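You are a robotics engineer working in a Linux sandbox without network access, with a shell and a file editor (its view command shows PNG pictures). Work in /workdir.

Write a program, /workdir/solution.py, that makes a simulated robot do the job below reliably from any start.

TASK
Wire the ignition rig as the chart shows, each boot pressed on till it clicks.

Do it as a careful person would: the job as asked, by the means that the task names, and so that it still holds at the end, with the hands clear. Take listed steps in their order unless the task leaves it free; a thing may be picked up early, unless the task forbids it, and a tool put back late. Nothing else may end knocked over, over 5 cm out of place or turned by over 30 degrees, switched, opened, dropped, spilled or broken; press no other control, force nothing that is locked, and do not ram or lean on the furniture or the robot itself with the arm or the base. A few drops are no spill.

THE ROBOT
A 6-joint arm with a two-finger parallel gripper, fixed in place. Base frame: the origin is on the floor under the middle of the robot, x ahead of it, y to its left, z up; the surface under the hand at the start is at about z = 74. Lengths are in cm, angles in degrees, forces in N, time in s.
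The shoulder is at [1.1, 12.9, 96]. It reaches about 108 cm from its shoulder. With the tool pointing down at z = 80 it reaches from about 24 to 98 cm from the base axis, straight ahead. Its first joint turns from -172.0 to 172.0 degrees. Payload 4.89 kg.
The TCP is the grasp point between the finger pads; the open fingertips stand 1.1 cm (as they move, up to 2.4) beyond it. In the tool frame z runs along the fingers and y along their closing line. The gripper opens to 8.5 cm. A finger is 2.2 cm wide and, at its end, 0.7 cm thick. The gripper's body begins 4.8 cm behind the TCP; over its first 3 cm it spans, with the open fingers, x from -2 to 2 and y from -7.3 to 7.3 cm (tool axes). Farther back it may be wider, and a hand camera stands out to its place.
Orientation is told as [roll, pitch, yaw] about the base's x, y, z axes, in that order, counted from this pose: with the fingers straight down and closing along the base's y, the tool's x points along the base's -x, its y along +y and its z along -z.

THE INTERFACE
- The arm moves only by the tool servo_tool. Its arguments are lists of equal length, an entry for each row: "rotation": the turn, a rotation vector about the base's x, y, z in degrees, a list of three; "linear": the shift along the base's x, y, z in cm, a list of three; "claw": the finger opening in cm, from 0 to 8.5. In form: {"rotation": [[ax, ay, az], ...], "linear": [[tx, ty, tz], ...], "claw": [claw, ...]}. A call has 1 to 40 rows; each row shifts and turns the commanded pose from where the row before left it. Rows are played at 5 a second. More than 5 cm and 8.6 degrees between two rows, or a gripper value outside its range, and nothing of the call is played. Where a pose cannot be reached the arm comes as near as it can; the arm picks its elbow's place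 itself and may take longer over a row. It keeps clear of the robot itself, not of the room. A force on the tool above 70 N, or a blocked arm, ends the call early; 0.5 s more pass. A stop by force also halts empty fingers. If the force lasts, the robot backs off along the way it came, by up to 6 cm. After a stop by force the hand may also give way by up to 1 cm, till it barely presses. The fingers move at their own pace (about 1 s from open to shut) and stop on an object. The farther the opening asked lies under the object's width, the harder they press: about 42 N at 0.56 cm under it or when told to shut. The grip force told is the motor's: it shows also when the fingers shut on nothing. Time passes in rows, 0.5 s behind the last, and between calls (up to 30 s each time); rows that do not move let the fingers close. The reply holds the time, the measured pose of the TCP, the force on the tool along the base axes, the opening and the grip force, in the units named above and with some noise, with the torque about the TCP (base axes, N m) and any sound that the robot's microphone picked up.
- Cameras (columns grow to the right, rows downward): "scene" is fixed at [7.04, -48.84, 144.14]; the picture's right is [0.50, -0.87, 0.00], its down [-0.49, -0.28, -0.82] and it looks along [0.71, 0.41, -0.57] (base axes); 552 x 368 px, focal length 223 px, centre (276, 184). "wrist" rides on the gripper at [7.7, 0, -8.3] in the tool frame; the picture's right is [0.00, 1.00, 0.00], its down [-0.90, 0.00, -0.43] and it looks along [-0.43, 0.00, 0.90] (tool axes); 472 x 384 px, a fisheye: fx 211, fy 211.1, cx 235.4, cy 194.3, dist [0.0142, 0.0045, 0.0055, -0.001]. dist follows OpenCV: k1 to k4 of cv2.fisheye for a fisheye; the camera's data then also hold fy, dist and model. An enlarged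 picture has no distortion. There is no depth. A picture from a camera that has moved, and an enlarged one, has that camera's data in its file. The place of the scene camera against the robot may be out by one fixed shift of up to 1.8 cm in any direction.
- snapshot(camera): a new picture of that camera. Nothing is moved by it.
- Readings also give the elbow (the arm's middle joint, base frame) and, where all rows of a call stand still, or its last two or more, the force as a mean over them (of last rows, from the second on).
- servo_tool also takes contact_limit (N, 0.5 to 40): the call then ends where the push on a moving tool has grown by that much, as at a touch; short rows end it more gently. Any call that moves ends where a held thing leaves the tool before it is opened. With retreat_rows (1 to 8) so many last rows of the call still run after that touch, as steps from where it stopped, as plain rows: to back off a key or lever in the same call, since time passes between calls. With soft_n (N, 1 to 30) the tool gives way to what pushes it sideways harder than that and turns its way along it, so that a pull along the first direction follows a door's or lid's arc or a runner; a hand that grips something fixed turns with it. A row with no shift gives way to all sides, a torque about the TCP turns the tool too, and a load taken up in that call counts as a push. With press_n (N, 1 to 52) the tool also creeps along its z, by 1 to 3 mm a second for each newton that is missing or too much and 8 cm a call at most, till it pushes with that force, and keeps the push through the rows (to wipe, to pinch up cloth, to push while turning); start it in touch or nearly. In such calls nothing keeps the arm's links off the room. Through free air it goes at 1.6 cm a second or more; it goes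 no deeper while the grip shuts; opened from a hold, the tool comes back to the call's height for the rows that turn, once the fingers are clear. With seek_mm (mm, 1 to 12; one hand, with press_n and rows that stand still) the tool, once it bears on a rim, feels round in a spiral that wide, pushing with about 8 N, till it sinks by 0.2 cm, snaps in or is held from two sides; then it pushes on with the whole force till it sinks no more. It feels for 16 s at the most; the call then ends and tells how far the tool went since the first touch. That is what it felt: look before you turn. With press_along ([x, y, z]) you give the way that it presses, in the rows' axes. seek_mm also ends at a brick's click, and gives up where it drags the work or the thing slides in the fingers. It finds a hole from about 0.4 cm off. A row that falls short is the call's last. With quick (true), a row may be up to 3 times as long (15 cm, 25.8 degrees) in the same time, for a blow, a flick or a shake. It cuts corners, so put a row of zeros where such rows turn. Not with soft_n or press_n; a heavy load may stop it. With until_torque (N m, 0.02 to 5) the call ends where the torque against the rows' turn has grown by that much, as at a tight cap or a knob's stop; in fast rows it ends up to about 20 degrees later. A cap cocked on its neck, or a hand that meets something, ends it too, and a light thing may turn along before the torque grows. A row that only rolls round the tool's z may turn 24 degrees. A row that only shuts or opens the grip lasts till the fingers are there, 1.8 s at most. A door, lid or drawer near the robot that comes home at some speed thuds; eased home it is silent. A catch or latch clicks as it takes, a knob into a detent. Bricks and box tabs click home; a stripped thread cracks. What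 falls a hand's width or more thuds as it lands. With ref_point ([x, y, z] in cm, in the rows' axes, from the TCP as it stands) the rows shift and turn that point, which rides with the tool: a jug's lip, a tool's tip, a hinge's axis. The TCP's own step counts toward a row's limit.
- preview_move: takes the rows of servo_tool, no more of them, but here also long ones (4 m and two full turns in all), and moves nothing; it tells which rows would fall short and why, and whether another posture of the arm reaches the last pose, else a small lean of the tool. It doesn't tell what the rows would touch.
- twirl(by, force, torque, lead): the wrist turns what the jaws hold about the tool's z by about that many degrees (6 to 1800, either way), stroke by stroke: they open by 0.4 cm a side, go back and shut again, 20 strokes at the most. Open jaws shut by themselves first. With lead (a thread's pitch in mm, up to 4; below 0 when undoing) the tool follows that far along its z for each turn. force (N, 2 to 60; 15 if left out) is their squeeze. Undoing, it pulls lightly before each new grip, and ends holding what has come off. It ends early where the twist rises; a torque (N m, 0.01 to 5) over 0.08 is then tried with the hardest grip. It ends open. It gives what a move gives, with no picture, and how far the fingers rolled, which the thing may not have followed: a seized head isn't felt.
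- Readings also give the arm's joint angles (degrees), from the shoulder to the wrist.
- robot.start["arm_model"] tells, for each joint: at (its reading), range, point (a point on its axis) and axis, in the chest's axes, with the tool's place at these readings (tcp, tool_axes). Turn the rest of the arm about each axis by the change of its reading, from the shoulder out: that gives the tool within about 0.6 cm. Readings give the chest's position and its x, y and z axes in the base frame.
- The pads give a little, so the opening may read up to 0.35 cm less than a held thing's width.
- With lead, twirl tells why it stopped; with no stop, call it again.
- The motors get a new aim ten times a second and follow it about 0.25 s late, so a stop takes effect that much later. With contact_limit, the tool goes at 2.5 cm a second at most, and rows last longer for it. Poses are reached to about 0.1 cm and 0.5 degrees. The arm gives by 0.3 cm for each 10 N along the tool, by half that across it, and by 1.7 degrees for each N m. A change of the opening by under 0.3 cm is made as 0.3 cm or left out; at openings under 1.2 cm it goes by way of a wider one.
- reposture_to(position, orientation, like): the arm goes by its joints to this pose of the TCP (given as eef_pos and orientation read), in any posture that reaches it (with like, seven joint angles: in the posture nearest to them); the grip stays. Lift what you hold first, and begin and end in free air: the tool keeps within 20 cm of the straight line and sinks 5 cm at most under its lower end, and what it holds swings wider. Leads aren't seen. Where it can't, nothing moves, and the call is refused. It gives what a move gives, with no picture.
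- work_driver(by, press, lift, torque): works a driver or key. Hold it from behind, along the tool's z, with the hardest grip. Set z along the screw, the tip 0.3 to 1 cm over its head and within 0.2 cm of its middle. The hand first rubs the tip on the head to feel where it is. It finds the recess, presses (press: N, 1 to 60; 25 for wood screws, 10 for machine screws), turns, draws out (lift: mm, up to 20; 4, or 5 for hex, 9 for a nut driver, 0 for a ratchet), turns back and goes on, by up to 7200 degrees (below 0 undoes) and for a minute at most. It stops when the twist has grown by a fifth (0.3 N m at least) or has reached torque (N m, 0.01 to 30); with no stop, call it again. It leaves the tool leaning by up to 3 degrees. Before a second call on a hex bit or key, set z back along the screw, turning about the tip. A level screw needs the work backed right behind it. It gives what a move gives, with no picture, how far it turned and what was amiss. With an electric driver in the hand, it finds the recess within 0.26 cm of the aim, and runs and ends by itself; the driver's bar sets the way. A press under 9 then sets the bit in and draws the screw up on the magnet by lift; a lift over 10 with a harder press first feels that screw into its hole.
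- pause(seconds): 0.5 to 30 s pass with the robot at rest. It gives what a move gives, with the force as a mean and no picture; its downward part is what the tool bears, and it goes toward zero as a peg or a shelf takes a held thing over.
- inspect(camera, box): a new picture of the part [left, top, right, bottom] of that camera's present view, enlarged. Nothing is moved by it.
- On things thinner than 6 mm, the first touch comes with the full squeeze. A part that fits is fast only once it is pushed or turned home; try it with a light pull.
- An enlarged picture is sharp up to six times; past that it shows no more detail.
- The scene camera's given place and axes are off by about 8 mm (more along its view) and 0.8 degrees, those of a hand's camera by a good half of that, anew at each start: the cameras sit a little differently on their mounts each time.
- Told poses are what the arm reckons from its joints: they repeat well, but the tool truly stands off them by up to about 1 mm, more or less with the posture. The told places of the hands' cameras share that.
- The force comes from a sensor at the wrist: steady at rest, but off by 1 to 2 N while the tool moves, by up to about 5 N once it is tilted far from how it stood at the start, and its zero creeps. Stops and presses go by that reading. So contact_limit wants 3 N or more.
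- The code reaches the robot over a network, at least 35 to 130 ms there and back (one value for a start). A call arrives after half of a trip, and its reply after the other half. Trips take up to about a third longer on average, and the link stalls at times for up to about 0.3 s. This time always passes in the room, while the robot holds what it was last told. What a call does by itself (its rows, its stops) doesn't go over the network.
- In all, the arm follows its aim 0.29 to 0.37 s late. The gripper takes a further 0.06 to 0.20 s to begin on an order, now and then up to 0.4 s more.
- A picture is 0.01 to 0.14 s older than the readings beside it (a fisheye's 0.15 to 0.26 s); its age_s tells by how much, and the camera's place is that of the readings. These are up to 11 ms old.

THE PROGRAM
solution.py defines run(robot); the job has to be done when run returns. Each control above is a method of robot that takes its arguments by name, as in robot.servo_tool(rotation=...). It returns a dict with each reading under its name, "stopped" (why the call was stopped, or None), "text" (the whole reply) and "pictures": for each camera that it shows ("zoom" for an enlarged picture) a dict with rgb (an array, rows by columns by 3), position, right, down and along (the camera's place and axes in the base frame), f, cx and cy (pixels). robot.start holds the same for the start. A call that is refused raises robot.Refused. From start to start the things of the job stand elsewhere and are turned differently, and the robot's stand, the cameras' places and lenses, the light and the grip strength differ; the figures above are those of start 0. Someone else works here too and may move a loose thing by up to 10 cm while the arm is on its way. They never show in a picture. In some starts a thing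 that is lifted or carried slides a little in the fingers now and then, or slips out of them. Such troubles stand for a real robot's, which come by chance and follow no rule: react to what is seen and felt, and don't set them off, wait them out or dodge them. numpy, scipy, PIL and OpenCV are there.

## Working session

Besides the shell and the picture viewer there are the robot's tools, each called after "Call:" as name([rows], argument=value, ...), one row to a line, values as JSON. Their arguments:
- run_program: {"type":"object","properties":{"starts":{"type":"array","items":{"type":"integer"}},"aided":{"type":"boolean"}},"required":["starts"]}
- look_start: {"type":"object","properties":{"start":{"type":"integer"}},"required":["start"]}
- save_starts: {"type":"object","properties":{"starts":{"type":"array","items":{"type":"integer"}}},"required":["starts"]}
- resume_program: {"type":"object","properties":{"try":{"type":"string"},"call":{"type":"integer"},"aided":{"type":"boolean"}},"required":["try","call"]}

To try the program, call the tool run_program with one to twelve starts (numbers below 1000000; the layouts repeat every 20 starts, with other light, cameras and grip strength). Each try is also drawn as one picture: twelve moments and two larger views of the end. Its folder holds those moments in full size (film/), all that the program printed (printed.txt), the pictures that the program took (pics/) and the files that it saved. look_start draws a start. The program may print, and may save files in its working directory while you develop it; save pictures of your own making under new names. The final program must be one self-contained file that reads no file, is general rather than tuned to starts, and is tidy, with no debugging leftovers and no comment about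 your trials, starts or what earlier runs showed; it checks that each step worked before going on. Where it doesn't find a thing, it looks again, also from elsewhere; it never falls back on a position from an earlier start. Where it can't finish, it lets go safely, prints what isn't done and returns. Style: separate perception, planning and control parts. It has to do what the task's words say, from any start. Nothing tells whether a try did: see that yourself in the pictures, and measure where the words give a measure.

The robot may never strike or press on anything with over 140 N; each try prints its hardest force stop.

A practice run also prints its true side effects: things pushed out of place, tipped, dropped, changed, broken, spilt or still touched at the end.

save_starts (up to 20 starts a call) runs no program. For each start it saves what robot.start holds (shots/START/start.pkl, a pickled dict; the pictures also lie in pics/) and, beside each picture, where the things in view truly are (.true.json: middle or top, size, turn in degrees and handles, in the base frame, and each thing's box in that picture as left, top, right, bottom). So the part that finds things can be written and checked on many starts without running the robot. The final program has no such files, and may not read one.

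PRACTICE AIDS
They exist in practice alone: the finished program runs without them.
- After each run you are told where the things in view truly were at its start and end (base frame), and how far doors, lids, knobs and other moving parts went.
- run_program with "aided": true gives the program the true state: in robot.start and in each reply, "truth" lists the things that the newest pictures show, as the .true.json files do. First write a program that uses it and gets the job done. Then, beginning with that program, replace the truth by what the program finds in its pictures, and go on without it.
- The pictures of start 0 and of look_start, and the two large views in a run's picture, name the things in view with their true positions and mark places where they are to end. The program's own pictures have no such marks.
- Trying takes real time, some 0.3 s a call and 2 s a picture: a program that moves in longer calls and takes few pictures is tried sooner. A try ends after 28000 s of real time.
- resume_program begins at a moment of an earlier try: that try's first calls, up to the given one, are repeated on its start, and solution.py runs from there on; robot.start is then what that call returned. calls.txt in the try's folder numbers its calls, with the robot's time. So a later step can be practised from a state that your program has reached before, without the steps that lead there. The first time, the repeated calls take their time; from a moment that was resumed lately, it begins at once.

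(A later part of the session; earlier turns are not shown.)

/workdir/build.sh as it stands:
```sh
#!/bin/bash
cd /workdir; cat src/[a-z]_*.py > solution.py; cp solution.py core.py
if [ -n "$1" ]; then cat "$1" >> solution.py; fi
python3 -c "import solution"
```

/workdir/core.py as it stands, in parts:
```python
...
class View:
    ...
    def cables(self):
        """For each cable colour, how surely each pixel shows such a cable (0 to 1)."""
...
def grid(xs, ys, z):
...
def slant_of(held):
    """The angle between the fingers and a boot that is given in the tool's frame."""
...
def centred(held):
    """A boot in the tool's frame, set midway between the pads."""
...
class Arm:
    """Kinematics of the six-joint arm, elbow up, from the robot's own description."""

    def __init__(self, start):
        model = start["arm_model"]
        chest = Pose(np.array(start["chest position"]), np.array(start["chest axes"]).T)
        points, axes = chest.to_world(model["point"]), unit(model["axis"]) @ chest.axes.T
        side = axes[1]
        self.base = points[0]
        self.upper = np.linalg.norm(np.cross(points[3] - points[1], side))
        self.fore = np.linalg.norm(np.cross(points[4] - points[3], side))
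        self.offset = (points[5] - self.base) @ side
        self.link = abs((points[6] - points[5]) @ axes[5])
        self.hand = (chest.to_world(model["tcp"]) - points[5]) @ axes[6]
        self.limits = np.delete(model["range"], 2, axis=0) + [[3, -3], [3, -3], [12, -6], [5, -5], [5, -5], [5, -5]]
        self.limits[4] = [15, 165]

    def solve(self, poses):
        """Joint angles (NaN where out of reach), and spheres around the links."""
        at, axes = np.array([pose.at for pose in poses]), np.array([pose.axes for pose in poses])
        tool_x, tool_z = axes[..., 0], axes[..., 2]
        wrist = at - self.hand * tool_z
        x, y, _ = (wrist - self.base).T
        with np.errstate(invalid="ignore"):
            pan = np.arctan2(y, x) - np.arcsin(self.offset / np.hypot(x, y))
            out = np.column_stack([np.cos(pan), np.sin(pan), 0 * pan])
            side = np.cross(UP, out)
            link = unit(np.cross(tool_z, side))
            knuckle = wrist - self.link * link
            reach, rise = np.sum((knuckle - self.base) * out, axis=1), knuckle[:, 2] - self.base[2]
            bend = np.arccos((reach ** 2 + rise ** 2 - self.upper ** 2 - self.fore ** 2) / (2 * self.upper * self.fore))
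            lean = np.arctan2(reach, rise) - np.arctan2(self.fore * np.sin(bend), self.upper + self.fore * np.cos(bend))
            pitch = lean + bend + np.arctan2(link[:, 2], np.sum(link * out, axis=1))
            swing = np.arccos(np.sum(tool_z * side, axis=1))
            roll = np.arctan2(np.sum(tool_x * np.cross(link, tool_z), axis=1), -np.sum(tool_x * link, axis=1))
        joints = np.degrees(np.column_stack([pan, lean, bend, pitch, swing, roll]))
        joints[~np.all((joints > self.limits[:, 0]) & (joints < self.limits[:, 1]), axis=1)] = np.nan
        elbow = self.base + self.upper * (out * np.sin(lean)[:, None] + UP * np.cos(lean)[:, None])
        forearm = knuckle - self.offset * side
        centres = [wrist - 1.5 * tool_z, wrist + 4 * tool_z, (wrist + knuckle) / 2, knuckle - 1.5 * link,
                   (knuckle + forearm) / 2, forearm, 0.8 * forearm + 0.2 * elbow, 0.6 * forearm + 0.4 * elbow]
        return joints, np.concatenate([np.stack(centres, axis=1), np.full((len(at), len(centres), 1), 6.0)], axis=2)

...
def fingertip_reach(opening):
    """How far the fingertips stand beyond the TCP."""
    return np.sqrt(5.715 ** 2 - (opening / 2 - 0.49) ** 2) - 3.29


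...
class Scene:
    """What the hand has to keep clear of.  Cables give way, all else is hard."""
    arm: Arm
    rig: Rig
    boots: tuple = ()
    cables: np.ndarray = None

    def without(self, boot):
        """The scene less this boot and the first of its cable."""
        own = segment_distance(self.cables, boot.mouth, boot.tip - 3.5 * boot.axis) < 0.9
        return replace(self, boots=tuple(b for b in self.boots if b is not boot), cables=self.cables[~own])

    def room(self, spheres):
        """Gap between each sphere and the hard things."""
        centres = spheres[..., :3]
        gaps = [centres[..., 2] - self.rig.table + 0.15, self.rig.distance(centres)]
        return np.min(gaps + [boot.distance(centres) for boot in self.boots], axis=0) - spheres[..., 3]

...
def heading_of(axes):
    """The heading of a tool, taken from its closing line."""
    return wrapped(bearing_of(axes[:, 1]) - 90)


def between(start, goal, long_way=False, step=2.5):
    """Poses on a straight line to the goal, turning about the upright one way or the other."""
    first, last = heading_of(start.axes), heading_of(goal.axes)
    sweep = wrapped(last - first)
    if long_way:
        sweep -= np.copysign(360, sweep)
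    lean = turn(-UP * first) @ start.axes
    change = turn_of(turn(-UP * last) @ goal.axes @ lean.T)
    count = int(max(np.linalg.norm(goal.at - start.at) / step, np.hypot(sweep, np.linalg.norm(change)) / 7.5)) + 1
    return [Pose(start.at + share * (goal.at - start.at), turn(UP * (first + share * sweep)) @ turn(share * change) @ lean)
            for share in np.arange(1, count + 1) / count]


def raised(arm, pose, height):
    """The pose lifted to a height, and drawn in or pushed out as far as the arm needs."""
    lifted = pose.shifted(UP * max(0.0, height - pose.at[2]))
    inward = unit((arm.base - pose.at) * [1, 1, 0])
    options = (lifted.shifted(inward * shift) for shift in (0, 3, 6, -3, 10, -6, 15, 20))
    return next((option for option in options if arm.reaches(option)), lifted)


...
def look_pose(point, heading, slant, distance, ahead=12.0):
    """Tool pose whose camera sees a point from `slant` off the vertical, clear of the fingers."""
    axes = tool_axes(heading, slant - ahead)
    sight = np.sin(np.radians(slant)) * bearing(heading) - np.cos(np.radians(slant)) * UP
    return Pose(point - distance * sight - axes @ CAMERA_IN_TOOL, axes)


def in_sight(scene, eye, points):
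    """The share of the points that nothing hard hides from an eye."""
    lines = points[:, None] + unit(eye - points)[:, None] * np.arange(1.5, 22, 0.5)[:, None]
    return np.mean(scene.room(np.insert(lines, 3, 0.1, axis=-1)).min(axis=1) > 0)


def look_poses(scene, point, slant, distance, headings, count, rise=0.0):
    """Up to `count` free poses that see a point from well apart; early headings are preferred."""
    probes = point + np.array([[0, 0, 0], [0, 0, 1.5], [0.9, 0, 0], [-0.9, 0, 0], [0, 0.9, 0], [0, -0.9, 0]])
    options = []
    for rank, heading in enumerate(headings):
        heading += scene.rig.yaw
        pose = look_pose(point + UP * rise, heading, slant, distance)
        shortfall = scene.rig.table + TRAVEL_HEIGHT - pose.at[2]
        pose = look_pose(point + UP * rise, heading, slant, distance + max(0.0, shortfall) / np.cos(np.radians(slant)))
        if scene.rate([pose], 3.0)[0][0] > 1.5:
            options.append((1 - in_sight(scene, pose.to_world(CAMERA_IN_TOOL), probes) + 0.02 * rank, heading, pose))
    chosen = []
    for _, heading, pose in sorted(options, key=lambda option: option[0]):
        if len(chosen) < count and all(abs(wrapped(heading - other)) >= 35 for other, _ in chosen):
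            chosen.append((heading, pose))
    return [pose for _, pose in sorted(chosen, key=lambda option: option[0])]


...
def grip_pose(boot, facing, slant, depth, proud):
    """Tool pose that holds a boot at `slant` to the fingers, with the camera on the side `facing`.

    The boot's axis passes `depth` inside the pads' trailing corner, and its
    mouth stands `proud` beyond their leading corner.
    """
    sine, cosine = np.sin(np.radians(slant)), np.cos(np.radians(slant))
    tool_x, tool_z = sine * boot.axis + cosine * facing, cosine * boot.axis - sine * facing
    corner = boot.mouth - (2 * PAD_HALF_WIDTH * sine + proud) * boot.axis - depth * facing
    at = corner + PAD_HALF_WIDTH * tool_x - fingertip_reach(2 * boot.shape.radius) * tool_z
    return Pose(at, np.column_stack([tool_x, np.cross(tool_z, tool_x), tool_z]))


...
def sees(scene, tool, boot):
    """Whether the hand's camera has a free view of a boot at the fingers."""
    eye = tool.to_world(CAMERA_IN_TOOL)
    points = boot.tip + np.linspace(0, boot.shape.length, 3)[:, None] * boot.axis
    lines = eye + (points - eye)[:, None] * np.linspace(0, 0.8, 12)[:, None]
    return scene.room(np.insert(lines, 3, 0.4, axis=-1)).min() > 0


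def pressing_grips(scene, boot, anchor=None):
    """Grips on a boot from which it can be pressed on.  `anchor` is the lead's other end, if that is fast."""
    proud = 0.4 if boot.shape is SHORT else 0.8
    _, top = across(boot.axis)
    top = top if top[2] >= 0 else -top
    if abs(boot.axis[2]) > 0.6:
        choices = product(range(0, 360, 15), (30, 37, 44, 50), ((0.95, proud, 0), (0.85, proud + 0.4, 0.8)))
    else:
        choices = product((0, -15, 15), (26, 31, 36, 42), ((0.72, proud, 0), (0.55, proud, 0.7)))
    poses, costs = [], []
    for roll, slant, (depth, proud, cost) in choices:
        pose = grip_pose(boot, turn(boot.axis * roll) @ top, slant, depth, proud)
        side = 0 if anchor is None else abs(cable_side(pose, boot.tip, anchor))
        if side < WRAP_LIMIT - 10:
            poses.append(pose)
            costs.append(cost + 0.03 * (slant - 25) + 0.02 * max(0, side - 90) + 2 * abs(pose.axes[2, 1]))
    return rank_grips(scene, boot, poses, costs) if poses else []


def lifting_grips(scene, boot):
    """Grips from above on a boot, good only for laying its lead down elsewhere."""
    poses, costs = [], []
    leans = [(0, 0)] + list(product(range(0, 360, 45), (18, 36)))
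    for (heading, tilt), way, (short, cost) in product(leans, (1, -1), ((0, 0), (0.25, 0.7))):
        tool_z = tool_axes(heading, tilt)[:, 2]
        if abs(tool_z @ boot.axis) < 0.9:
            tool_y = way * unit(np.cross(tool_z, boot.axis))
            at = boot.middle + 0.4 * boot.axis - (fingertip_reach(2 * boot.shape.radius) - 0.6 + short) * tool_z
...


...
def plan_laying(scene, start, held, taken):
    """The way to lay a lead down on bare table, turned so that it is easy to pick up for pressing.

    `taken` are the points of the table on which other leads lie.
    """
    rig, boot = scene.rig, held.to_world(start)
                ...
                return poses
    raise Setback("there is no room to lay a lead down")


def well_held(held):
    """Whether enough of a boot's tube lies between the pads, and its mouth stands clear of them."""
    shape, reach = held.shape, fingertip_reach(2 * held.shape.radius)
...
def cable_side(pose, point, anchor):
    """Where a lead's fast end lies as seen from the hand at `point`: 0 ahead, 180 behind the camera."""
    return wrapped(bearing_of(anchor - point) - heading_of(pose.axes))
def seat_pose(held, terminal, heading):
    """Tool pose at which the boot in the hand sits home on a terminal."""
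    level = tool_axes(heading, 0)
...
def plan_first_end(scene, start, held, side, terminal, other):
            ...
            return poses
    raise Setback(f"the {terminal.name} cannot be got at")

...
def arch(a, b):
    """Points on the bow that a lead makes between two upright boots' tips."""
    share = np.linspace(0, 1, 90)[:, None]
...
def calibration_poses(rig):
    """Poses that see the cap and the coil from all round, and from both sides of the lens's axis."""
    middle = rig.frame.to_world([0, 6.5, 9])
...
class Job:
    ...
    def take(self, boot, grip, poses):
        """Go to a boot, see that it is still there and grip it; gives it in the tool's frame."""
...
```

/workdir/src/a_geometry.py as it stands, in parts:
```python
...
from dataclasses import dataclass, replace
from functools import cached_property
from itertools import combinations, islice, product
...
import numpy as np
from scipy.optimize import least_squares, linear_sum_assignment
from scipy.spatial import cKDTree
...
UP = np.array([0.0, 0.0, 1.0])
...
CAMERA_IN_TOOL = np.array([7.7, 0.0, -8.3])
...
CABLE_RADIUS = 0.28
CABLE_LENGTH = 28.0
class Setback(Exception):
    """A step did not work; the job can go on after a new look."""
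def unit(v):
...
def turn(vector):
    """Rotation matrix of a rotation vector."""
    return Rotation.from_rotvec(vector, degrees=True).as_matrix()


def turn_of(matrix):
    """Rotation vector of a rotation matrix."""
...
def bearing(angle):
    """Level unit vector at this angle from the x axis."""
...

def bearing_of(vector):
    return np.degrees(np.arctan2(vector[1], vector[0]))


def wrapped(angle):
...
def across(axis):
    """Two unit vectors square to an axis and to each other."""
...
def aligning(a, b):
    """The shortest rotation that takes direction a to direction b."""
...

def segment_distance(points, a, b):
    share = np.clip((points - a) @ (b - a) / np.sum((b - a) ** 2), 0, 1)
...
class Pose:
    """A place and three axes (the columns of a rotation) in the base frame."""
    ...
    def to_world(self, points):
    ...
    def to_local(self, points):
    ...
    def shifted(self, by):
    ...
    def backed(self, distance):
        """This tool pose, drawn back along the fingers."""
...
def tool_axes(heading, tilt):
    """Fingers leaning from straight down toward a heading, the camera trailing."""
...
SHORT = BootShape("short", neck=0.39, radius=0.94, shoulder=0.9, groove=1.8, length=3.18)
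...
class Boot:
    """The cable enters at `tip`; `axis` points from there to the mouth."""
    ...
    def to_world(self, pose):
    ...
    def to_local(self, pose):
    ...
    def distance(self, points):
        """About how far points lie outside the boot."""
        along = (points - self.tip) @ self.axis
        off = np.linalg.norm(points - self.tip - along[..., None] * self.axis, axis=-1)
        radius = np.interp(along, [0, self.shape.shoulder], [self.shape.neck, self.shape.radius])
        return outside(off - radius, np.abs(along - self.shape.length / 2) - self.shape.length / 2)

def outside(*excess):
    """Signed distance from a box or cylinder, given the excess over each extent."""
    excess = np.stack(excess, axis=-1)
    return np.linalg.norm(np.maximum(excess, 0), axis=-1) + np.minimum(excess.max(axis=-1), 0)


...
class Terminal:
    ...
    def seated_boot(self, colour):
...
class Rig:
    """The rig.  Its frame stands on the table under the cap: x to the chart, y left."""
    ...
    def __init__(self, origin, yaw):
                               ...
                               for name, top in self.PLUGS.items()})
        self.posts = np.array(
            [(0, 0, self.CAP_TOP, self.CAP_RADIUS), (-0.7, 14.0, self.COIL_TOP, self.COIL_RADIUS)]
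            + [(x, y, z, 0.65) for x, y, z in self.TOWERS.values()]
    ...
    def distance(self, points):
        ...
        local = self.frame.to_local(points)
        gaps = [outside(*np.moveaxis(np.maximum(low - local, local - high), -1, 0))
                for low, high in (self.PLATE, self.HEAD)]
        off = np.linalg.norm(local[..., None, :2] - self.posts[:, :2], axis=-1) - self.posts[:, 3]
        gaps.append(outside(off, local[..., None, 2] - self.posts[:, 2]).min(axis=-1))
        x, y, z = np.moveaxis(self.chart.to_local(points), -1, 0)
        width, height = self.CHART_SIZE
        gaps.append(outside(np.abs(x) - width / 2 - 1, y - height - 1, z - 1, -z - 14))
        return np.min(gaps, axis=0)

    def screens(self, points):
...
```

```bash
cd /workdir && cp -r src src_v1 && python3 - <<'E'
import re
p='src/a_geometry.py'; s=open(p).read()
s=s.replace('''    return Rotation.from_rotvec(vector, degrees=True).as_matrix()
''','''    return cv2.Rodrigues(np.radians(vector))[0]
''')
s=s.replace('''def bearing_of(vector):
    return np.degrees(np.arctan2(vector[1], vector[0]))
''','''def bearing_of(vector):
    return np.degrees(np.arctan2(vector[..., 1], vector[..., 0]))
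''')
s=s.replace('''def segment_distance(''','''def length_of(curve):
    return np.linalg.norm(np.diff(curve, axis=0), axis=1).sum()


def resampled(curve, step):
    """Evenly spaced points on the line through the points of a curve."""
    along = np.r_[0, np.cumsum(np.linalg.norm(np.diff(curve, axis=0), axis=1))]
    stops = np.linspace(0, along[-1], int(along[-1] / step) + 2)
    return np.column_stack([np.interp(stops, along, column) for column in np.transpose(curve)])


def segment_distance(''')
s=s.replace('''        gaps = [outside(*np.moveaxis(np.maximum(low - local, local - high), -1, 0))
                for low, high in (self.PLATE, self.HEAD)]
        off = np.linalg.norm(local[..., None, :2] - self.posts[:, :2], axis=-1) - self.posts[:, 3]
        gaps.append(outside(off, local[..., None, 2] - self.posts[:, 2]).min(axis=-1))
        x, y, z = np.moveaxis(self.chart.to_local(points), -1, 0)
        width, height = self.CHART_SIZE
        gaps.append(outside(np.abs(x) - width / 2 - 1, y - height - 1, z - 1, -z - 14))
        return np.min(gaps, axis=0)
''','''        gaps = [outside(*np.moveaxis(np.maximum(low - local, local - high), -1, 0))
                for low, high in (self.PLATE, self.HEAD)]
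        x, y, z = np.moveaxis(local, -1, 0).astype(np.float32, order="C")
        gaps += [outside(np.sqrt((x - a) ** 2 + (y - b) ** 2) - radius, z - top) for a, b, top, radius in self.posts]
        x, y, z = np.moveaxis(self.chart.to_local(points), -1, 0)
        width, height = self.CHART_SIZE
        gaps.append(outside(np.abs(x) - width / 2 - 1, y - height - 1, z - 1, -z - 14))
        return reduce(np.minimum, gaps)
''')
s=s.replace('''        self.posts = np.array(
''','''        self.posts = (
''')
s=s.replace('''    excess = np.stack(excess, axis=-1)
    return np.linalg.norm(np.maximum(excess, 0), axis=-1) + np.minimum(excess.max(axis=-1), 0)
''','''    return np.sqrt(sum(np.maximum(part, 0) ** 2 for part in excess)) + np.minimum(reduce(np.maximum, excess), 0)
''')
s=s.replace('''        along = (points - self.tip) @ self.axis
        off = np.linalg.norm(points - self.tip - along[..., None] * self.axis, axis=-1)
        radius = np.interp(along, [0, self.shape.shoulder], [self.shape.neck, self.shape.radius])
''','''        along, *aside = np.moveaxis((points - self.tip) @ np.column_stack([self.axis, *across(self.axis)]), -1, 0)
        off = np.sqrt(aside[0] ** 2 + aside[1] ** 2)
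        radius = np.clip(self.shape.neck + self.shape.flare * along, self.shape.neck, self.shape.radius)
''')
s=s.replace("from functools import cached_property","from functools import cached_property, reduce")
s=s.replace("from scipy.optimize","from scipy.ndimage import grey_erosion\nfrom scipy.optimize")
open(p,'w').write(s)
E
cat > src/c_planning.py <<'E'


# =============================================================================
# Planning
# =============================================================================

TRAVEL_HEIGHT = 29.5
CARRY_HEIGHT = 33.0
NEAREST_TABLE_X = 32.0
PAD_HALF_WIDTH = 1.1
CABLE_MARGIN = 1.0
WRAP_LIMIT = 125.0
HOVER = 2.0
NO_LOAD = np.zeros((0, 4))


# ---- The robot --------------------------------------------------------------

class Arm:
    """Kinematics of the six-joint arm, elbow up, from the robot's own description."""

    def __init__(self, start):
        model = start["arm_model"]
        chest = Pose(np.array(start["chest position"]), np.array(start["chest axes"]).T)
        points, axes = chest.to_world(model["point"]), unit(model["axis"]) @ chest.axes.T
        side = axes[1]
        self.base = points[0]
        self.upper = np.linalg.norm(np.cross(points[3] - points[1], side))
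        self.fore = np.linalg.norm(np.cross(points[4] - points[3], side))
        self.offset = (points[5] - self.base) @ side
        self.link = abs((points[6] - points[5]) @ axes[5])
        self.hand = (chest.to_world(model["tcp"]) - points[5]) @ axes[6]
        self.limits = np.delete(model["range"], 2, axis=0) + [[3, -3], [3, -3], [12, -6], [5, -5], [5, -5], [5, -5]]
        self.limits[4] = [15, 165]

    def solve(self, poses):
        """Joint angles (NaN where out of reach), and spheres around the links."""
        at, axes = stacked(poses)
        tool_x, tool_z = axes[..., 0], axes[..., 2]
        wrist = at - self.hand * tool_z
        x, y, _ = (wrist - self.base).T
        with np.errstate(invalid="ignore"):
            pan = np.arctan2(y, x) - np.arcsin(self.offset / np.hypot(x, y))
            out = np.column_stack([np.cos(pan), np.sin(pan), 0 * pan])
            side = np.cross(UP, out)
            link = unit(np.cross(tool_z, side))
            knuckle = wrist - self.link * link
            reach, rise = np.sum((knuckle - self.base) * out, axis=1), knuckle[:, 2] - self.base[2]
            bend = np.arccos((reach ** 2 + rise ** 2 - self.upper ** 2 - self.fore ** 2) / (2 * self.upper * self.fore))
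            lean = np.arctan2(reach, rise) - np.arctan2(self.fore * np.sin(bend), self.upper + self.fore * np.cos(bend))
            pitch = lean + bend + np.arctan2(link[:, 2], np.sum(link * out, axis=1))
            swing = np.arccos(np.sum(tool_z * side, axis=1))
            roll = np.arctan2(np.sum(tool_x * np.cross(link, tool_z), axis=1), -np.sum(tool_x * link, axis=1))
        joints = np.degrees(np.column_stack([pan, lean, bend, pitch, swing, roll]))
        elbow = self.base + self.upper * (out * np.sin(lean)[:, None] + UP * np.cos(lean)[:, None])
        forearm = knuckle - self.offset * side
        centres = [wrist - 1.5 * tool_z, wrist + 4 * tool_z, (wrist + knuckle) / 2, knuckle - 1.5 * link,
                   (knuckle + forearm) / 2, forearm, 0.8 * forearm + 0.2 * elbow, 0.6 * forearm + 0.4 * elbow]
        return joints, spheres_at(np.stack(centres, axis=1), 6.0)

    def within(self, joints, slack=0.0):
        return np.all((joints > self.limits[:, 0] - slack) & (joints < self.limits[:, 1] + slack), axis=-1)

    def reaches(self, pose):
        return self.within(self.solve([pose])[0][0])


def stacked(poses):
    return np.reshape([pose.at for pose in poses], (-1, 3)), np.reshape([pose.axes for pose in poses], (-1, 3, 3))


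def spheres_at(centres, radius):
    """Spheres as rows (x, y, z, radius)."""
    return np.concatenate([centres, np.broadcast_to(radius, np.shape(centres)[:-1])[..., None]], axis=-1)


def fingertip_reach(opening):
    """How far the fingertips stand beyond the TCP."""
    return np.sqrt(5.715 ** 2 - (opening / 2 - 0.49) ** 2) - 3.29


def hand_spheres(opening):
    """Spheres in the tool frame that fill the gripper and its camera."""
    half, tip = opening / 2, fingertip_reach(opening)
    finger = [(x, half + 0.38, tip - back, 0.38) for x in (-0.72, 0, 0.72) for back in (0.38, 1.1, 1.8, 2.6, 3.4)]
    finger += [(x, half + y, tip, 0.0) for x in (-PAD_HALF_WIDTH, PAD_HALF_WIDTH) for y in (0, 0.75)]
    finger += [(0, half + 0.75, tip - 1.5, 0.6), (0, half + 0.9, tip - 2.6, 0.8)]
    finger += [(x, y, z, 1.0) for x in (-0.5, 0.5) for y, z in (
        (half + 1.0, tip - 4.0), (half + 2.4, tip - 5.0), (half / 2 + 4.2, tip - 7.0), (5.7, -7.0), (4.5, -8.0))]
    finger += [(x, y, z, 0.8) for x in (-1.2, 1.2) for y, z in ((half + 0.8, tip - 5.6), (half / 2 + 1.1, -5.2))]
    finger += [(0, 2.2, -8.0, 2.3)]
    body = [(0, 0, -11.6, 4.0), (0, 0, -14.5, 4.1), (0, 0, -17.5, 4.4)]
    camera = [(8.2, 0, -9.9, 2.5), (6.0, 0, -11.5, 0.9), (4.6, 0, -12.2, 0.9)]
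    box = [(-4.8, y, z, 0.6) for y in (-1.6, -0.55, 0.55, 1.6) for z in (-9.1, -10.5, -11.9)]
    return np.vstack([finger, np.array(finger) * [1, -1, 1, 1], body, camera, box])


def boot_spheres(boot):
    shape = boot.shape
    along = np.linspace(shape.shoulder, shape.length - 0.6 * shape.radius, 4)
    return spheres_at(boot.tip + along[:, None] * boot.axis, shape.radius)


# ---- How leads behave -------------------------------------------------------

def arch(a, b):
    """Points on the bow that a lead makes between two upright boots' tips."""
    share = np.linspace(0, 1, 60)[:, None]
    inward = 0.15 * (b - a) * [1, 1, 0]
    for lift in np.arange(20.0, 4.0, -0.5):
        points = ((1 - share) ** 3 * a + 3 * (1 - share) ** 2 * share * (a + lift * UP + inward)
                  + 3 * (1 - share) * share ** 2 * (b + lift * UP - inward) + share ** 3 * b)
        if length_of(points) < CABLE_LENGTH:
            break
    return resampled(points, 0.4)


def hanging_end(upright, outward, shape):
    """The cable and the free boot of a lead that stands on one boot and bends over to one side."""
    bend = np.array([(0, 0), (0.1, 3), (0.7, 6), (1.5, 8), (2.8, 10), (4, 11.1), (5.2, 11.3), (6.5, 10.5),
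                     (7.3, 9), (6.9, 6), (6.1, 3), (5.3, 0.5), (4.4, -3.4)])
    cable = resampled(upright.tip + bend @ [outward, -upright.axis], 0.4)
    return cable, replace(upright, shape=shape, tip=cable[-1], axis=unit(upright.axis - 0.17 * outward))


# ---- Ways -------------------------------------------------------------------

@dataclass(frozen=True, eq=False)
class Scene:
    """What the hand has to keep clear of.  Cables give way, all else is hard."""
    arm: Arm
    rig: Rig
    boots: tuple
    cables: np.ndarray

    @cached_property
    def cable_tree(self):
        return cKDTree(self.cables)

    def plus(self, boots=(), cables=()):
        return replace(self, boots=(*self.boots, *boots), cables=np.concatenate([self.cables, *cables]))

    def without(self, boot):
        """The scene less this boot and the first of its cable."""
        own = segment_distance(self.cables, boot.mouth, boot.tip - 3.5 * boot.axis) < 0.9
        return replace(self, boots=tuple(b for b in self.boots if b is not boot), cables=self.cables[~own])

    def room(self, spheres):
        """Gap between each sphere and the hard things."""
        centres = spheres[..., :3]
        gaps = [centres[..., 2] - self.rig.table + 0.15, self.rig.distance(centres)]
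        return reduce(np.minimum, gaps + [boot.distance(centres) for boot in self.boots]) - spheres[..., 3]

    def push(self, spheres):
        """A cost for each set of spheres: 0 if well clear of the cables, 1 at a touch, then steeply more."""
        apart = self.cable_tree.query(spheres[..., :3], distance_upper_bound=7.5)[0] - spheres[..., 3] - CABLE_RADIUS
        return np.maximum(0, 1 - apart.min(axis=-1) / CABLE_MARGIN) ** 2

    def rate(self, poses, opening, load=NO_LOAD, slack=0.0):
        """For each tool pose: the least gap (-inf if out of reach), and the push on cables."""
        joints, links = self.arm.solve(poses)
        fine = self.arm.within(joints, slack)
        local = np.vstack([hand_spheres(opening), load])
        at, axes = (part[fine] for part in stacked(poses))
        centres = local[:, :3] @ axes.transpose(0, 2, 1) + at[:, None]
        spheres = np.concatenate([spheres_at(centres, local[:, 3]), links[fine]], axis=1)
        gaps, pushes = np.full(len(poses), -np.inf), np.zeros(len(poses))
        gaps[fine], pushes[fine] = self.room(spheres).min(axis=1), self.push(spheres)
        return gaps, pushes

    def toll(self, poses, opening, load=NO_LOAD, floor=0.2):
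        """The cost of going through poses; infinite if the arm cannot, or a gap is under `floor`."""
        gaps, pushes = self.rate(poses, opening, load, slack=2.5)
        smooth = np.all(np.abs(np.diff(self.arm.solve(poses)[0], axis=0)) < 40)
        if not smooth or gaps.min() < floor:
            return np.inf
        return np.sum(pushes + 3 * np.maximum(0, 0.6 - gaps) ** 2) + 0.02 * len(poses)


def heading_of(axes):
    """The heading of a tool, taken from its closing line."""
    return wrapped(bearing_of(axes[..., 1]) - 90)


def between(start, goal, long_way=False, step=2.5):
    """Poses on a straight line to the goal, turning about the upright one way or the other."""
    first, last = heading_of(start.axes), heading_of(goal.axes)
    sweep = wrapped(last - first)
    if long_way:
        sweep -= np.copysign(360, sweep)
    lean = turn(-UP * first) @ start.axes
    change = turn_of(turn(-UP * last) @ goal.axes @ lean.T)
    count = int(max(np.linalg.norm(goal.at - start.at) / step, (abs(sweep) + np.linalg.norm(change)) / 8)) + 1
    return [Pose(start.at + share * (goal.at - start.at), turn(UP * (first + share * sweep)) @ turn(share * change) @ lean)
            for share in np.arange(1, count + 1) / count]


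def through(corners, step=2.5):
    """Poses on the straight lines from each corner to the next."""
    return [pose for a, b in zip(corners, corners[1:]) for pose in between(a, b, step=step)]


def raised(arm, pose, height):
    """The pose lifted to a height, and drawn in or pushed out as far as the arm needs."""
    lifted = pose.shifted(UP * max(0.0, height - pose.at[2]))
    inward = unit((arm.base - pose.at) * [1, 1, 0])
    options = (lifted.shifted(inward * shift) for shift in (0, 3, 6, -3, 10, -6, 15, 20))
    return next((option for option in options if arm.reaches(option)), lifted)


@dataclass(frozen=True, eq=False)
class Way:
    """Poses to go through, and what that costs."""
    poses: list
    cost: float


def cheapest(options):
    """The option with the least cost; None if there is none with a finite cost."""
    return min((option for option in options if option and np.isfinite(option.cost)),
               key=lambda option: option.cost, default=None)


def climb(scene, pose, height, opening, load=NO_LOAD, floor=0.2):
    """The best way from a pose up to a height above the table; it may first draw back or aside."""
    def ways():
        rear, side = -unit(pose.axes[:, 2] * [1, 1, 0]), pose.axes[:, 1]
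        shifts = [-back * pose.axes[:, 2] for back in (4, 8, 13)]
        shifts += [4 * rear + UP, 8 * rear + 2 * UP, 3 * side + 4 * rear + 5 * UP, -3 * side + 4 * rear + 5 * UP]
        for corners in [[pose]] + [[pose, pose.shifted(shift)] for shift in shifts]:
            poses = [pose] + through(corners + [raised(scene.arm, corners[-1], scene.rig.table + height)], 2.0)
            way = Way(poses, scene.toll(poses, opening, load, floor))
            yield way
            if way.cost < 0.03 * len(poses):
                return

    return cheapest(ways())


def crossing_way(scene, start, goal, opening, load=NO_LOAD):
    """A way between two poses high above the table."""
    inward = unit((scene.arm.base - (start.at + goal.at) / 2) * [1, 1, 0])
    for detour, long_way in product((0, 8, -8, 16), (False, True)):
        poses = between(start, goal, long_way, 3.5)
        bends = detour * np.sin(np.pi * np.arange(1, len(poses) + 1) / len(poses))
        poses = through([start] + [pose.shifted(inward * bend) for pose, bend in zip(poses, bends)], 4.0)
        cost = scene.toll([start] + poses, opening, load)
        if np.isfinite(cost):
            return Way(poses, 0.3 * cost)
    return None


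def route(scene, start, goal, height, opening, load=NO_LOAD):
    """The way from a pose high above the table, across at about that height and down; None if there is none."""
    down = climb(scene, goal, height, opening, load, min(0.2, scene.rate([goal], opening, load)[0].clip(-0.5)[0] - 0.1))
    over = down and crossing_way(scene, start, down.poses[-1], opening, load)
    return over and Way(over.poses + down.poses[-2::-1], over.cost + down.cost)


# ---- Looking ----------------------------------------------------------------

def look_pose(point, heading, slant, distance, ahead=12.0):
    """Tool pose whose camera sees a point from `slant` off the vertical, clear of the fingers."""
    axes = tool_axes(heading, slant - ahead)
    sight = np.sin(np.radians(slant)) * bearing(heading) - np.cos(np.radians(slant)) * UP
    return Pose(point - distance * sight - axes @ CAMERA_IN_TOOL, axes)


def in_sight(scene, eye, points):
    """The share of the points that nothing hard hides from an eye."""
    lines = points[:, None] + unit(eye - points)[:, None] * np.arange(1.5, 22, 0.5)[:, None]
    return np.mean(scene.room(spheres_at(lines, 0.1)).min(axis=1) > 0)


def look_poses(scene, point, slant, distance, headings, count, rise=0.0):
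    """Up to `count` free poses that see a point from well apart; early headings are preferred."""
    probes = point + np.array([[0, 0, 0], [0, 0, 1.5], [0.9, 0, 0], [-0.9, 0, 0], [0, 0.9, 0], [0, -0.9, 0]])
    options = []
    for rank, heading in enumerate(headings):
        heading += scene.rig.yaw
        pose = look_pose(point + UP * rise, heading, slant, distance)
        shortfall = scene.rig.table + TRAVEL_HEIGHT - pose.at[2]
        pose = look_pose(point + UP * rise, heading, slant, distance + max(0.0, shortfall) / np.cos(np.radians(slant)))
        if scene.rate([pose], 3.0)[0][0] > 1.5:
            options.append((1 - in_sight(scene, pose.to_world(CAMERA_IN_TOOL), probes) + 0.02 * rank, heading, pose))
    chosen = []
    for _, heading, pose in sorted(options, key=lambda option: option[0]):
        if len(chosen) < count and all(abs(wrapped(heading - other)) >= 35 for other, _ in chosen):
            chosen.append((heading, pose))
    return [pose for _, pose in sorted(chosen, key=lambda option: option[0])]


def calibration_poses(rig):
    """Poses that see the cap and the coil from all round, and from both sides of the lens's axis."""
    middle = rig.frame.to_world([0, 6.5, 9])
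    poses = []
    for heading, slant, distance, ahead, aside in ((0, 15, 29, 12, 13), (100, 30, 28, 25, 10), (0, 10, 42, 12, 0),
                                                   (0, 15, 29, 12, -13), (-100, 30, 28, 25, 10), (0, 45, 38, 12, 0)):
        pose = look_pose(middle, rig.yaw + heading, slant, distance, ahead)
        poses.append(pose.shifted(aside * pose.axes[:, 1]))
    return middle, poses


def sees(scene, tool, boot):
    """Whether the hand's camera has a free view of a boot at the fingers."""
    eye = tool.to_world(CAMERA_IN_TOOL)
    points = boot.tip + np.linspace(0, boot.shape.length, 3)[:, None] * boot.axis
    lines = eye + (points - eye)[:, None] * np.linspace(0, 0.8, 12)[:, None]
    return scene.room(spheres_at(lines, 0.4)).min() > 0


# ---- Grips ------------------------------------------------------------------

@dataclass(frozen=True, eq=False)
class Grip:
    """A way to take hold of a boot: the tool's pose and the opening to come in with."""
    boot: Boot
    pose: Pose
    opening: float
    cost: float
    approach: list = None

    @property
    def held(self):
        return centred(self.boot.to_local(self.pose))


def grip_pose(boot, facing, slant, depth, proud):
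    """Tool pose that holds a boot at `slant` to the fingers, with the camera on the side `facing`.

    The boot's axis passes `depth` inside the pads' trailing corner, and its
    mouth stands `proud` beyond their leading corner.
    """
    sine, cosine = np.sin(np.radians(slant)), np.cos(np.radians(slant))
    tool_x, tool_z = sine * boot.axis + cosine * facing, cosine * boot.axis - sine * facing
    corner = boot.mouth - (2 * PAD_HALF_WIDTH * sine + proud) * boot.axis - depth * facing
    at = corner + PAD_HALF_WIDTH * tool_x - fingertip_reach(2 * boot.shape.radius) * tool_z
    return Pose(at, np.column_stack([tool_x, np.cross(tool_z, tool_x), tool_z]))


def well_held(held):
    """Whether enough of a boot's tube lies between the pads, and its mouth stands clear of them."""
    shape, reach = held.shape, fingertip_reach(2 * held.shape.radius)
    tube = held.tip + np.linspace(shape.shoulder, shape.length, 40)[:, None] * held.axis
    gripped = np.mean((np.abs(tube[:, 0]) < PAD_HALF_WIDTH) & (tube[:, 2] < reach)) * (shape.length - shape.shoulder)
    proud = (held.mouth - [PAD_HALF_WIDTH, 0, reach]) @ held.axis
    return gripped > 0.6 and proud > 0 and 15 < slant_of(held) < 62


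def rank_grips(scene, boot, poses, costs):
    """Those of the poses that can be got into, as grips, the best first."""
    scene, width = scene.without(boot), 2 * boot.shape.radius
    gaps, pushes = scene.rate(poses, width)
    free = np.flatnonzero(gaps > 0.2)
    grips = []
    for spare in (1.5, 0.8):
        rated = [scene.rate([poses[n].backed(back) for n in free], width + spare) for back in (0, 2.5, 5)]
        gap, push = np.min([r[0] for r in rated], axis=0), np.sum([r[1] for r in rated], axis=0)
        total = np.take(costs, free) + pushes[free] + push + 0.5 * (1.5 - spare) + 2 * np.clip(0.6 - gap, 0, 1)
        grips += [Grip(boot, poses[free[n]], width + spare, total[n]) for n in np.flatnonzero(gap > 0.2)]
    grips.sort(key=lambda grip: grip.cost)
    return (grip for grip in grips if sees(scene, grip.pose, boot))


def cable_side(pose, point, anchor):
    """Where a lead's fast end lies as seen from the hand at `point`: 0 ahead, 180 behind the camera."""
    return wrapped(bearing_of(anchor - point) - heading_of(pose.axes))


def pressing_grips(scene, boot, anchor=None):
    """Grips on a boot from which it can be pressed on.  `anchor` is the lead's other end, if that is fast."""
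    proud = 0.4 if boot.shape is SHORT else 0.8
    _, top = across(boot.axis)
    top = top if top[2] >= 0 else -top
    if abs(boot.axis[2]) > 0.6:
        choices = product(range(0, 360, 15), (30, 37, 44, 50), ((1.05, 0), (0.85, 0.8)))
    else:
        choices = product((0, -15, 15), (26, 31, 36, 42), ((0.72, 0), (0.55, 0.7)))
    poses, costs = [], []
    for roll, slant, (depth, cost) in choices:
        pose = grip_pose(boot, turn(boot.axis * roll) @ top, slant, depth, proud)
        side = 0 if anchor is None else abs(cable_side(pose, boot.tip, anchor))
        if side < WRAP_LIMIT - 10:
            poses.append(pose)
            costs.append(cost + 0.04 * abs(slant - 35) + 0.02 * max(0, side - 90) + 2 * abs(pose.axes[2, 1]))
    return rank_grips(scene, boot, poses, costs)


def lifting_grips(scene, boot):
    """Grips from above on a boot, good only for laying its lead down elsewhere."""
    poses, costs = [], []
    leans = [(0, 0)] + list(product(range(0, 360, 45), (18, 36)))
    for (heading, tilt), way, (short, cost) in product(leans, (1, -1), ((0, 0), (0.25, 0.7))):
        tool_z = tool_axes(heading, tilt)[:, 2]
        if abs(tool_z @ boot.axis) < 0.9:
            tool_y = way * unit(np.cross(tool_z, boot.axis))
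            at = boot.middle + 0.4 * boot.axis - (fingertip_reach(2 * boot.shape.radius) - 0.6 + short) * tool_z
            poses.append(Pose(at, np.column_stack([np.cross(tool_y, tool_z), tool_y, tool_z])))
            costs.append(cost + 0.02 * tilt + 2 * abs(tool_y[2]) + (way < 0))
    return rank_grips(scene, boot, poses, costs)


def best_grip(scene, start, grips, failed=(), afterwards=lambda grip: 0.0):
    """The best of the grips, with the way to it; those that have failed count against their like."""
    best = None
    for grip in islice(grips, 60):
        if best and grip.cost > best.cost:
            break
        cost = grip.cost + afterwards(grip)
        cost += 3 * sum(np.linalg.norm(grip.pose.backed(10).at - pose.backed(10).at) < 2.5 for pose in failed)
        if np.isfinite(cost) and (not best or cost < best.cost):
            way = route(scene, start, grip.pose.backed(5), TRAVEL_HEIGHT, grip.opening)
            best = cheapest([best, way and replace(grip, cost=cost + way.cost, approach=way.poses)])
    return best


def plan_laying(scene, start, held, taken):
    """The way to lay a lead down on bare table, turned so that it is easy to pick up for pressing.

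    `taken` are the points of the table on which other leads lie.
    """
    rig, boot = scene.rig, held.to_world(start)
    level = aligning(boot.axis, unit(boot.axis * [1, 1, 0])) @ start.axes
    others = cKDTree(np.vstack([taken[:, :2], [[-999, 0]]]))
    options = []
    for x, y, heading in product(range(-24, 13, 6), range(-39, 46, 6), range(-120, 121, 30)):
        lying = replace(held, tip=rig.frame.to_world([x, y, held.shape.radius]), axis=bearing(heading))
        area = Pose(lying.tip, turn(UP * heading)).to_world(grid(np.arange(-14.0, 7, 4), np.arange(-6.0, 7, 4), 0))
        gap = min(others.query(area[..., :2])[0].min() - 3, rig.distance(area).min())
        if gap > 2 and area[..., 0].min() > NEAREST_TABLE_X:
            axes = turn(UP * (heading - bearing_of(boot.axis))) @ level
            goal = Pose(lying.tip + 0.4 * UP - axes @ held.tip, axes)
            crosses = rig.distance(np.linspace(boot.tip, lying.tip, 20) * [1, 1, 0] + UP * (rig.table + 5)).min() < 1
            options.append((0.05 * np.linalg.norm(goal.at - start.at) + 0.4 * max(0, 8 - gap) + 2 * crosses, goal, lying))
    for _, goal, lying in sorted(options, key=lambda option: option[0]):
        later = [grip_pose(replace(lying, axis=turn(UP * swing) @ lying.axis), UP, 31, 0.5, 0.8).backed(back)
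                 for swing in (-25, 0, 25) for back in (1, 8)]
        way = scene.rate(later, 3.0)[0].min() > 0.3 and route(scene, start, goal, TRAVEL_HEIGHT, 2 * held.shape.radius)
        if way:
            return way.poses
    raise Setback("there is no room to lay a lead down")


# ---- Pressing on ------------------------------------------------------------

def seat_pose(held, terminal, heading):
    """Tool pose at which the boot in the hand sits home on a terminal."""
    level = tool_axes(heading, 0)
    axes = aligning(level @ held.axis, -UP) @ level
    return Pose(terminal.seat - axes @ held.mouth, axes)


def seats(scene, held, terminal, step=15):
    """Poses all round for pressing the held boot onto a terminal, and their costs (infinite if blocked)."""
    poses = [seat_pose(held, terminal, scene.rig.yaw + heading) for heading in range(-180, 180, step)]
    hovers = [pose.shifted(UP * (terminal.depth + HOVER)) for pose in poses]
    width = 2 * held.shape.radius
    rated = [scene.rate(hovers, width)] + [scene.rate([pose.backed(back) for pose in poses], width + 0.9) for back in (0, 3, 6)]
    gaps, pushes = np.min([r[0] for r in rated], axis=0), np.sum([r[1] for r in rated], axis=0)
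    clear = [gap > 0.15 and sees(scene, hover, held.to_world(hover)) for gap, hover in zip(gaps, hovers)]
    return poses, np.where(clear, pushes + 2 * np.clip(0.7 - gaps, 0, 1), np.inf)


def second_seats(scene, held, anchor, terminal, natural):
    """As `seats`, for a lead's free end; the cable is best left on the side of the hand that is `natural`."""
    bow = arch(anchor, terminal.seated_boot(held.colour).tip)[:-9]
    poses, costs = seats(scene.plus(cables=[bow]), held, terminal)
    sides = np.array([cable_side(pose, terminal.top, anchor) for pose in poses])
    costs += ((sides - natural) / 120) ** 2 + 0.02 * np.maximum(0, np.abs(sides) - 80)
    return poses, np.where(np.abs(sides) < WRAP_LIMIT - 10, costs, np.inf)


def second_grip(scene, start, boot, cable, anchor, terminal, failed=()):
    """The best grip on a lead's free end, for pressing it onto a terminal; None if there is none."""
    def seating(grip):
        return second_seats(scene, grip.held, anchor, terminal, cable_side(grip.pose, boot.tip, anchor))[1].min()

    with_lead = scene.plus([boot], [cable])
    return best_grip(with_lead, start, pressing_grips(with_lead, boot, anchor), failed, seating)


def plan_first_end(scene, start, held, side, terminal, other):
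    """The way to above a terminal, such that the free end will hang where it is easy to take on.

    The lead bends over to the tool's +y or -y, as the sign of `side` tells.
    """
    cable, partner = hanging_end(held, np.array([0, np.copysign(1, side), 0]), other.shape)
    load = np.vstack([boot_spheres(held), boot_spheres(partner), spheres_at(cable[8::3], CABLE_RADIUS)])
    fitted = terminal.seated_boot(held.colour)
    poses, costs = seats(scene, held, terminal)
    later = np.full(len(poses), 12.0)
    for n in np.flatnonzero(costs < costs.min() + 8):
        hanging = partner.to_world(poses[n])
        grip = second_grip(scene.plus([fitted]), start, hanging, poses[n].to_world(cable), fitted.tip, other)
        astray = wrapped(bearing_of(hanging.tip - fitted.tip) - bearing_of(other.top - fitted.tip))
        later[n] = min(grip.cost, 12) if grip else 12
        costs[n] += (astray / 100) ** 2 + 2 * np.clip(0.5 - scene.room(boot_spheres(hanging)).min(), 0, 2)
    costs += 0.6 * later + 0.2 * (np.roll(later, 1) + np.roll(later, -1))
    ways = []
    for n in np.argsort(costs)[:8]:
        if np.isfinite(costs[n]):
            way = route(scene, start, poses[n].shifted(UP * (terminal.depth + HOVER)), CARRY_HEIGHT, 2 * held.shape.radius, load)
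            ways.append(way and replace(way, cost=way.cost + costs[n]))
    if not cheapest(ways):
        raise Setback(f"the {terminal.name} cannot be got at")
    return cheapest(ways)


def plan_second_end(scene, start, held, anchor, terminal):
    """The way to above a terminal with a lead's free end, between the cables and not winding its own round the hand.

    It is the cheapest path through a lattice of places and headings for the upright boot.
    """
    width, load, tip = 2 * held.shape.radius, boot_spheres(held), start.to_world(held.tip)
    poses, costs = second_seats(scene, held, anchor, terminal, cable_side(start, tip, anchor))
    goal = terminal.seated_boot(held.colour).tip + UP * (terminal.depth + HOVER)
    pitch, middle = np.array([2.0, 2.0, 2.5]), np.array([13, 13, 0])
    tips = goal + (np.moveaxis(np.indices((27, 27, 7)), 0, -1) - middle) * pitch

    def level(point):
        return np.linalg.norm((tips - point)[..., :2], axis=-1)

    def pose_at(node):
        axes = poses[node[3]].axes
        return Pose(tips[tuple(node[:3])] - axes @ held.tip, axes)

    near = (level(tip) + level(goal) < level(tip)[tuple(middle)] + 12) & (level(anchor) > 3)
    near &= np.linalg.norm(tips - anchor, axis=-1) < CABLE_LENGTH - 8
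    near[[0, -1]] = near[:, [0, -1]] = near[:, :, -1] = False
    sides = np.abs(np.stack([cable_side(pose, tips, anchor) for pose in poses], axis=-1))
    nodes = np.argwhere(near[..., None] & (sides < WRAP_LIMIT))
    gaps, pushes = scene.rate([pose_at(node) for node in nodes], width, load)
    tolls = np.full(sides.shape, np.inf)
    tolls[tuple(nodes.T)] = np.where(gaps > 0.5, pushes + np.maximum(0, 1.5 - gaps) ** 2, np.inf)
    tolls += 0.005 * np.maximum(0, sides - 80)
    ends = np.full(sides.shape, np.inf)
    ends[tuple(middle)] = costs
    totals, descend = cheapest_paths(tolls, ends, 0.03 * np.r_[pitch, 3.0])

    entries = np.argwhere(np.isfinite(totals))
    offsets = (np.linalg.norm(tips[tuple(entries[:, :3].T)] - tip - 3 * UP, axis=1)
               + 0.1 * np.abs(wrapped(heading_of(stacked(poses)[1][entries[:, 3]]) - heading_of(start.axes))))
    ways = []
    for node in entries[np.argsort(offsets)[:40]]:
        lift = through([start, start.shifted(UP), pose_at(node)], 1.0)
        rest = through([pose_at(step) for step in descend(node)], 1.0)
        if np.isfinite(scene.toll(lift[-1:] + rest, width, load, 0.1)):
            ways.append(Way(lift + rest, 0.5 * scene.toll(lift, width, load, -0.3) + totals[tuple(node)]))
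    if not cheapest(ways):
        raise Setback(f"the {terminal.name} cannot be got at")
    return cheapest(ways)


def cheapest_paths(tolls, ends, pitch):
    """The cost from each node of a wrapped lattice to the best end, and a function that lists that path."""
    moves = np.moveaxis(np.indices((3,) * tolls.ndim), 0, -1) - 1
    lengths = np.linalg.norm(moves * pitch, axis=-1)
    totals, before = ends, None
    while not np.array_equal(totals, before):
        totals, before = np.minimum(totals, grey_erosion(totals, structure=-lengths, mode="wrap") + tolls), totals

    def descend(node):
        path = [node]
        while totals[tuple(path[-1])] < ends[tuple(path[-1])]:
            around = (path[-1] + moves[lengths > 0]) % tolls.shape
            path.append(around[np.argmin(totals[tuple(around.T)] + lengths[lengths > 0])])
        return path

    return totals, descend
E
./build.sh && cat > sim1.py <<'E'
import sys,time,pickle
from core import *
np.set_printoptions(precision=1,suppress=True,linewidth=200)
def setup(n,origin):
    st=pickle.load(open(f'shots/{n}/start.pkl','rb')); return Arm(st),Rig([*origin,74],0.)
LEADS={'1':('red','plug 1','rear left tower'),'2':('red','plug 2','front left tower'),'3':('red','plug 3','rear right tower'),'4':('red','plug 4','front right tower'),'b':('blue','coil','centre tower')}
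def held_for(shape,col,slant=36):
    b=Boot(shape,col,np.zeros(3),np.array([1.,0,0])); return centred(b.to_local(grip_pose(b,UP,slant,.72,.4 if shape is SHORT else .8)))
def scene_of(arm,rig,done):
    sc=Scene(arm,rig,(),np.zeros((0,3)))
    for k in done:
        c,a,b=LEADS[k]; A,B=(rig.terminals[t].seated_boot(c) for t in (a,b)); sc=sc.plus([A,B],[arch(A.tip,B.tip)])
    return sc
def one(arm,rig,done,k,side,slant=36,flip=False):
    sc=scene_of(arm,rig,done); c,a,b=LEADS[k]
    if flip: a,b=b,a
    A,B=rig.terminals[a],rig.terminals[b]
    held=held_for(A.shape,c,slant); start=Pose(rig.frame.to_world([-5,20,34]),seat_pose(held,A,0).axes)
    t=time.time()
    try:
        w=plan_first_end(sc,start,held,side,A,B); t1=time.time()-t
        seat=w.poses[-1].shifted(-UP*(A.depth+HOVER)); cable,partner=hanging_end(held,np.array([0,side,0.]),B.shape)
        cable,partner=seat.to_world(cable),partner.to_world(seat); fit=A.seated_boot(c); sc=sc.plus([fit])
        g=second_grip(sc,start,partner,cable,fit.tip,B)
        if not g: print(done,k,side,'no grip'); return
        t=time.time(); w2=plan_second_end(sc,g.pose,g.held,fit.tip,B)
        p1=sc.rate(w2.poses,1.88,boot_spheres(g.held))[1].max()
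        pg=sc.plus([partner],[cable]).without(partner).rate(g.approach+[g.pose],g.opening)[1].max()
        print(f'{done:5}{k} side{side:+d}: first h{heading_of(seat.axes):4.0f} cost {w.cost:4.1f} | grip h{heading_of(g.pose.axes):4.0f} sl{slant_of(g.held):.0f} op{g.opening:.1f} cost {g.cost:4.1f} push {pg:.1f} | carry cost {w2.cost:4.1f} push {p1:.1f} top {max(p.at[2] for p in w2.poses)-74:.0f} h{heading_of(w2.poses[-1].axes):4.0f}  t {t1:.0f} {time.time()-t:.0f}',flush=True)
        return w,g,w2
    except Setback as e: print(done,k,side,e)
if __name__=='__main__':
    arm,rig=setup(4,(71.7,-18.45))
    for spec in sys.argv[1:]:
        for side in (1,-1): one(arm,rig,spec[:-1],spec[-1],side)
E
(python3 sim1.py 1 12 123 > o1.txt 2>&1 &  python3 sim1.py 123b 123b4 12b > o2.txt 2>&1; wait); cat o1.txt o2.txt
```

```text
     1 side+1: first h  75 cost  2.3 | grip h -74 sl37 op3.4 cost  0.9 push 0.0 | carry cost  1.0 push 0.0 top 13 h  45  t 4 1
     1 side-1: first h -60 cost  2.1 | grip h  89 sl37 op3.4 cost  1.1 push 0.0 | carry cost  0.8 push 0.0 top 13 h  45  t 2 1
1    2 side+1: first h  75 cost  3.9 | grip h -59 sl37 op3.4 cost  0.7 push 0.0 | carry cost  0.5 push 0.0 top 13 h -15  t 1 1
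1    2 side-1: first h  90 cost  5.8 | grip h-105 sl30 op3.4 cost  2.4 push 0.3 | carry cost  2.4 push 0.2 top 18 h   0  t 1 1
12   3 side+1: first h  75 cost  3.7 | grip h  75 sl30 op2.7 cost  2.7 push 0.1 | carry cost  0.8 push 0.0 top 13 h  90  t 1 1
12   3 side-1: first h  75 cost  4.6 | grip h-105 sl37 op3.4 cost  1.2 push 0.0 | carry cost  1.9 push 0.0 top 23 h  90  t 1 1
123  b side+1: first h  45 cost  3.9 | grip h -45 sl37 op3.4 cost  1.6 push 0.0 | carry cost  2.3 push 0.3 top 17 h  45  t 9 1
123  b side-1: first h -60 cost  2.4 | grip h  30 sl37 op3.4 cost  1.6 push 0.0 | carry cost  1.9 push 0.3 top 17 h  45  t 9 1
123b 4 side+1: first h  60 cost  2.2 | grip h  60 sl37 op3.4 cost  1.0 push 0.0 | carry cost  0.7 push 0.0 top 13 h  15  t 2 1
123b 4 side-1: first h  15 cost  3.8 | grip h  61 sl37 op3.4 cost  1.2 push 0.0 | carry cost  1.2 push 0.0 top 13 h  15  t 4 1
12   b side+1: first h  45 cost  2.6 | grip h -45 sl37 op3.4 cost  0.3 push 0.0 | carry cost  1.2 push 0.0 top 17 h  90  t 4 1
12   b side-1: first h -60 cost  1.1 | grip h  30 sl37 op3.4 cost  0.3 push 0.0 | carry cost  0.7 push 0.0 top 17 h  90  t 3 1
```

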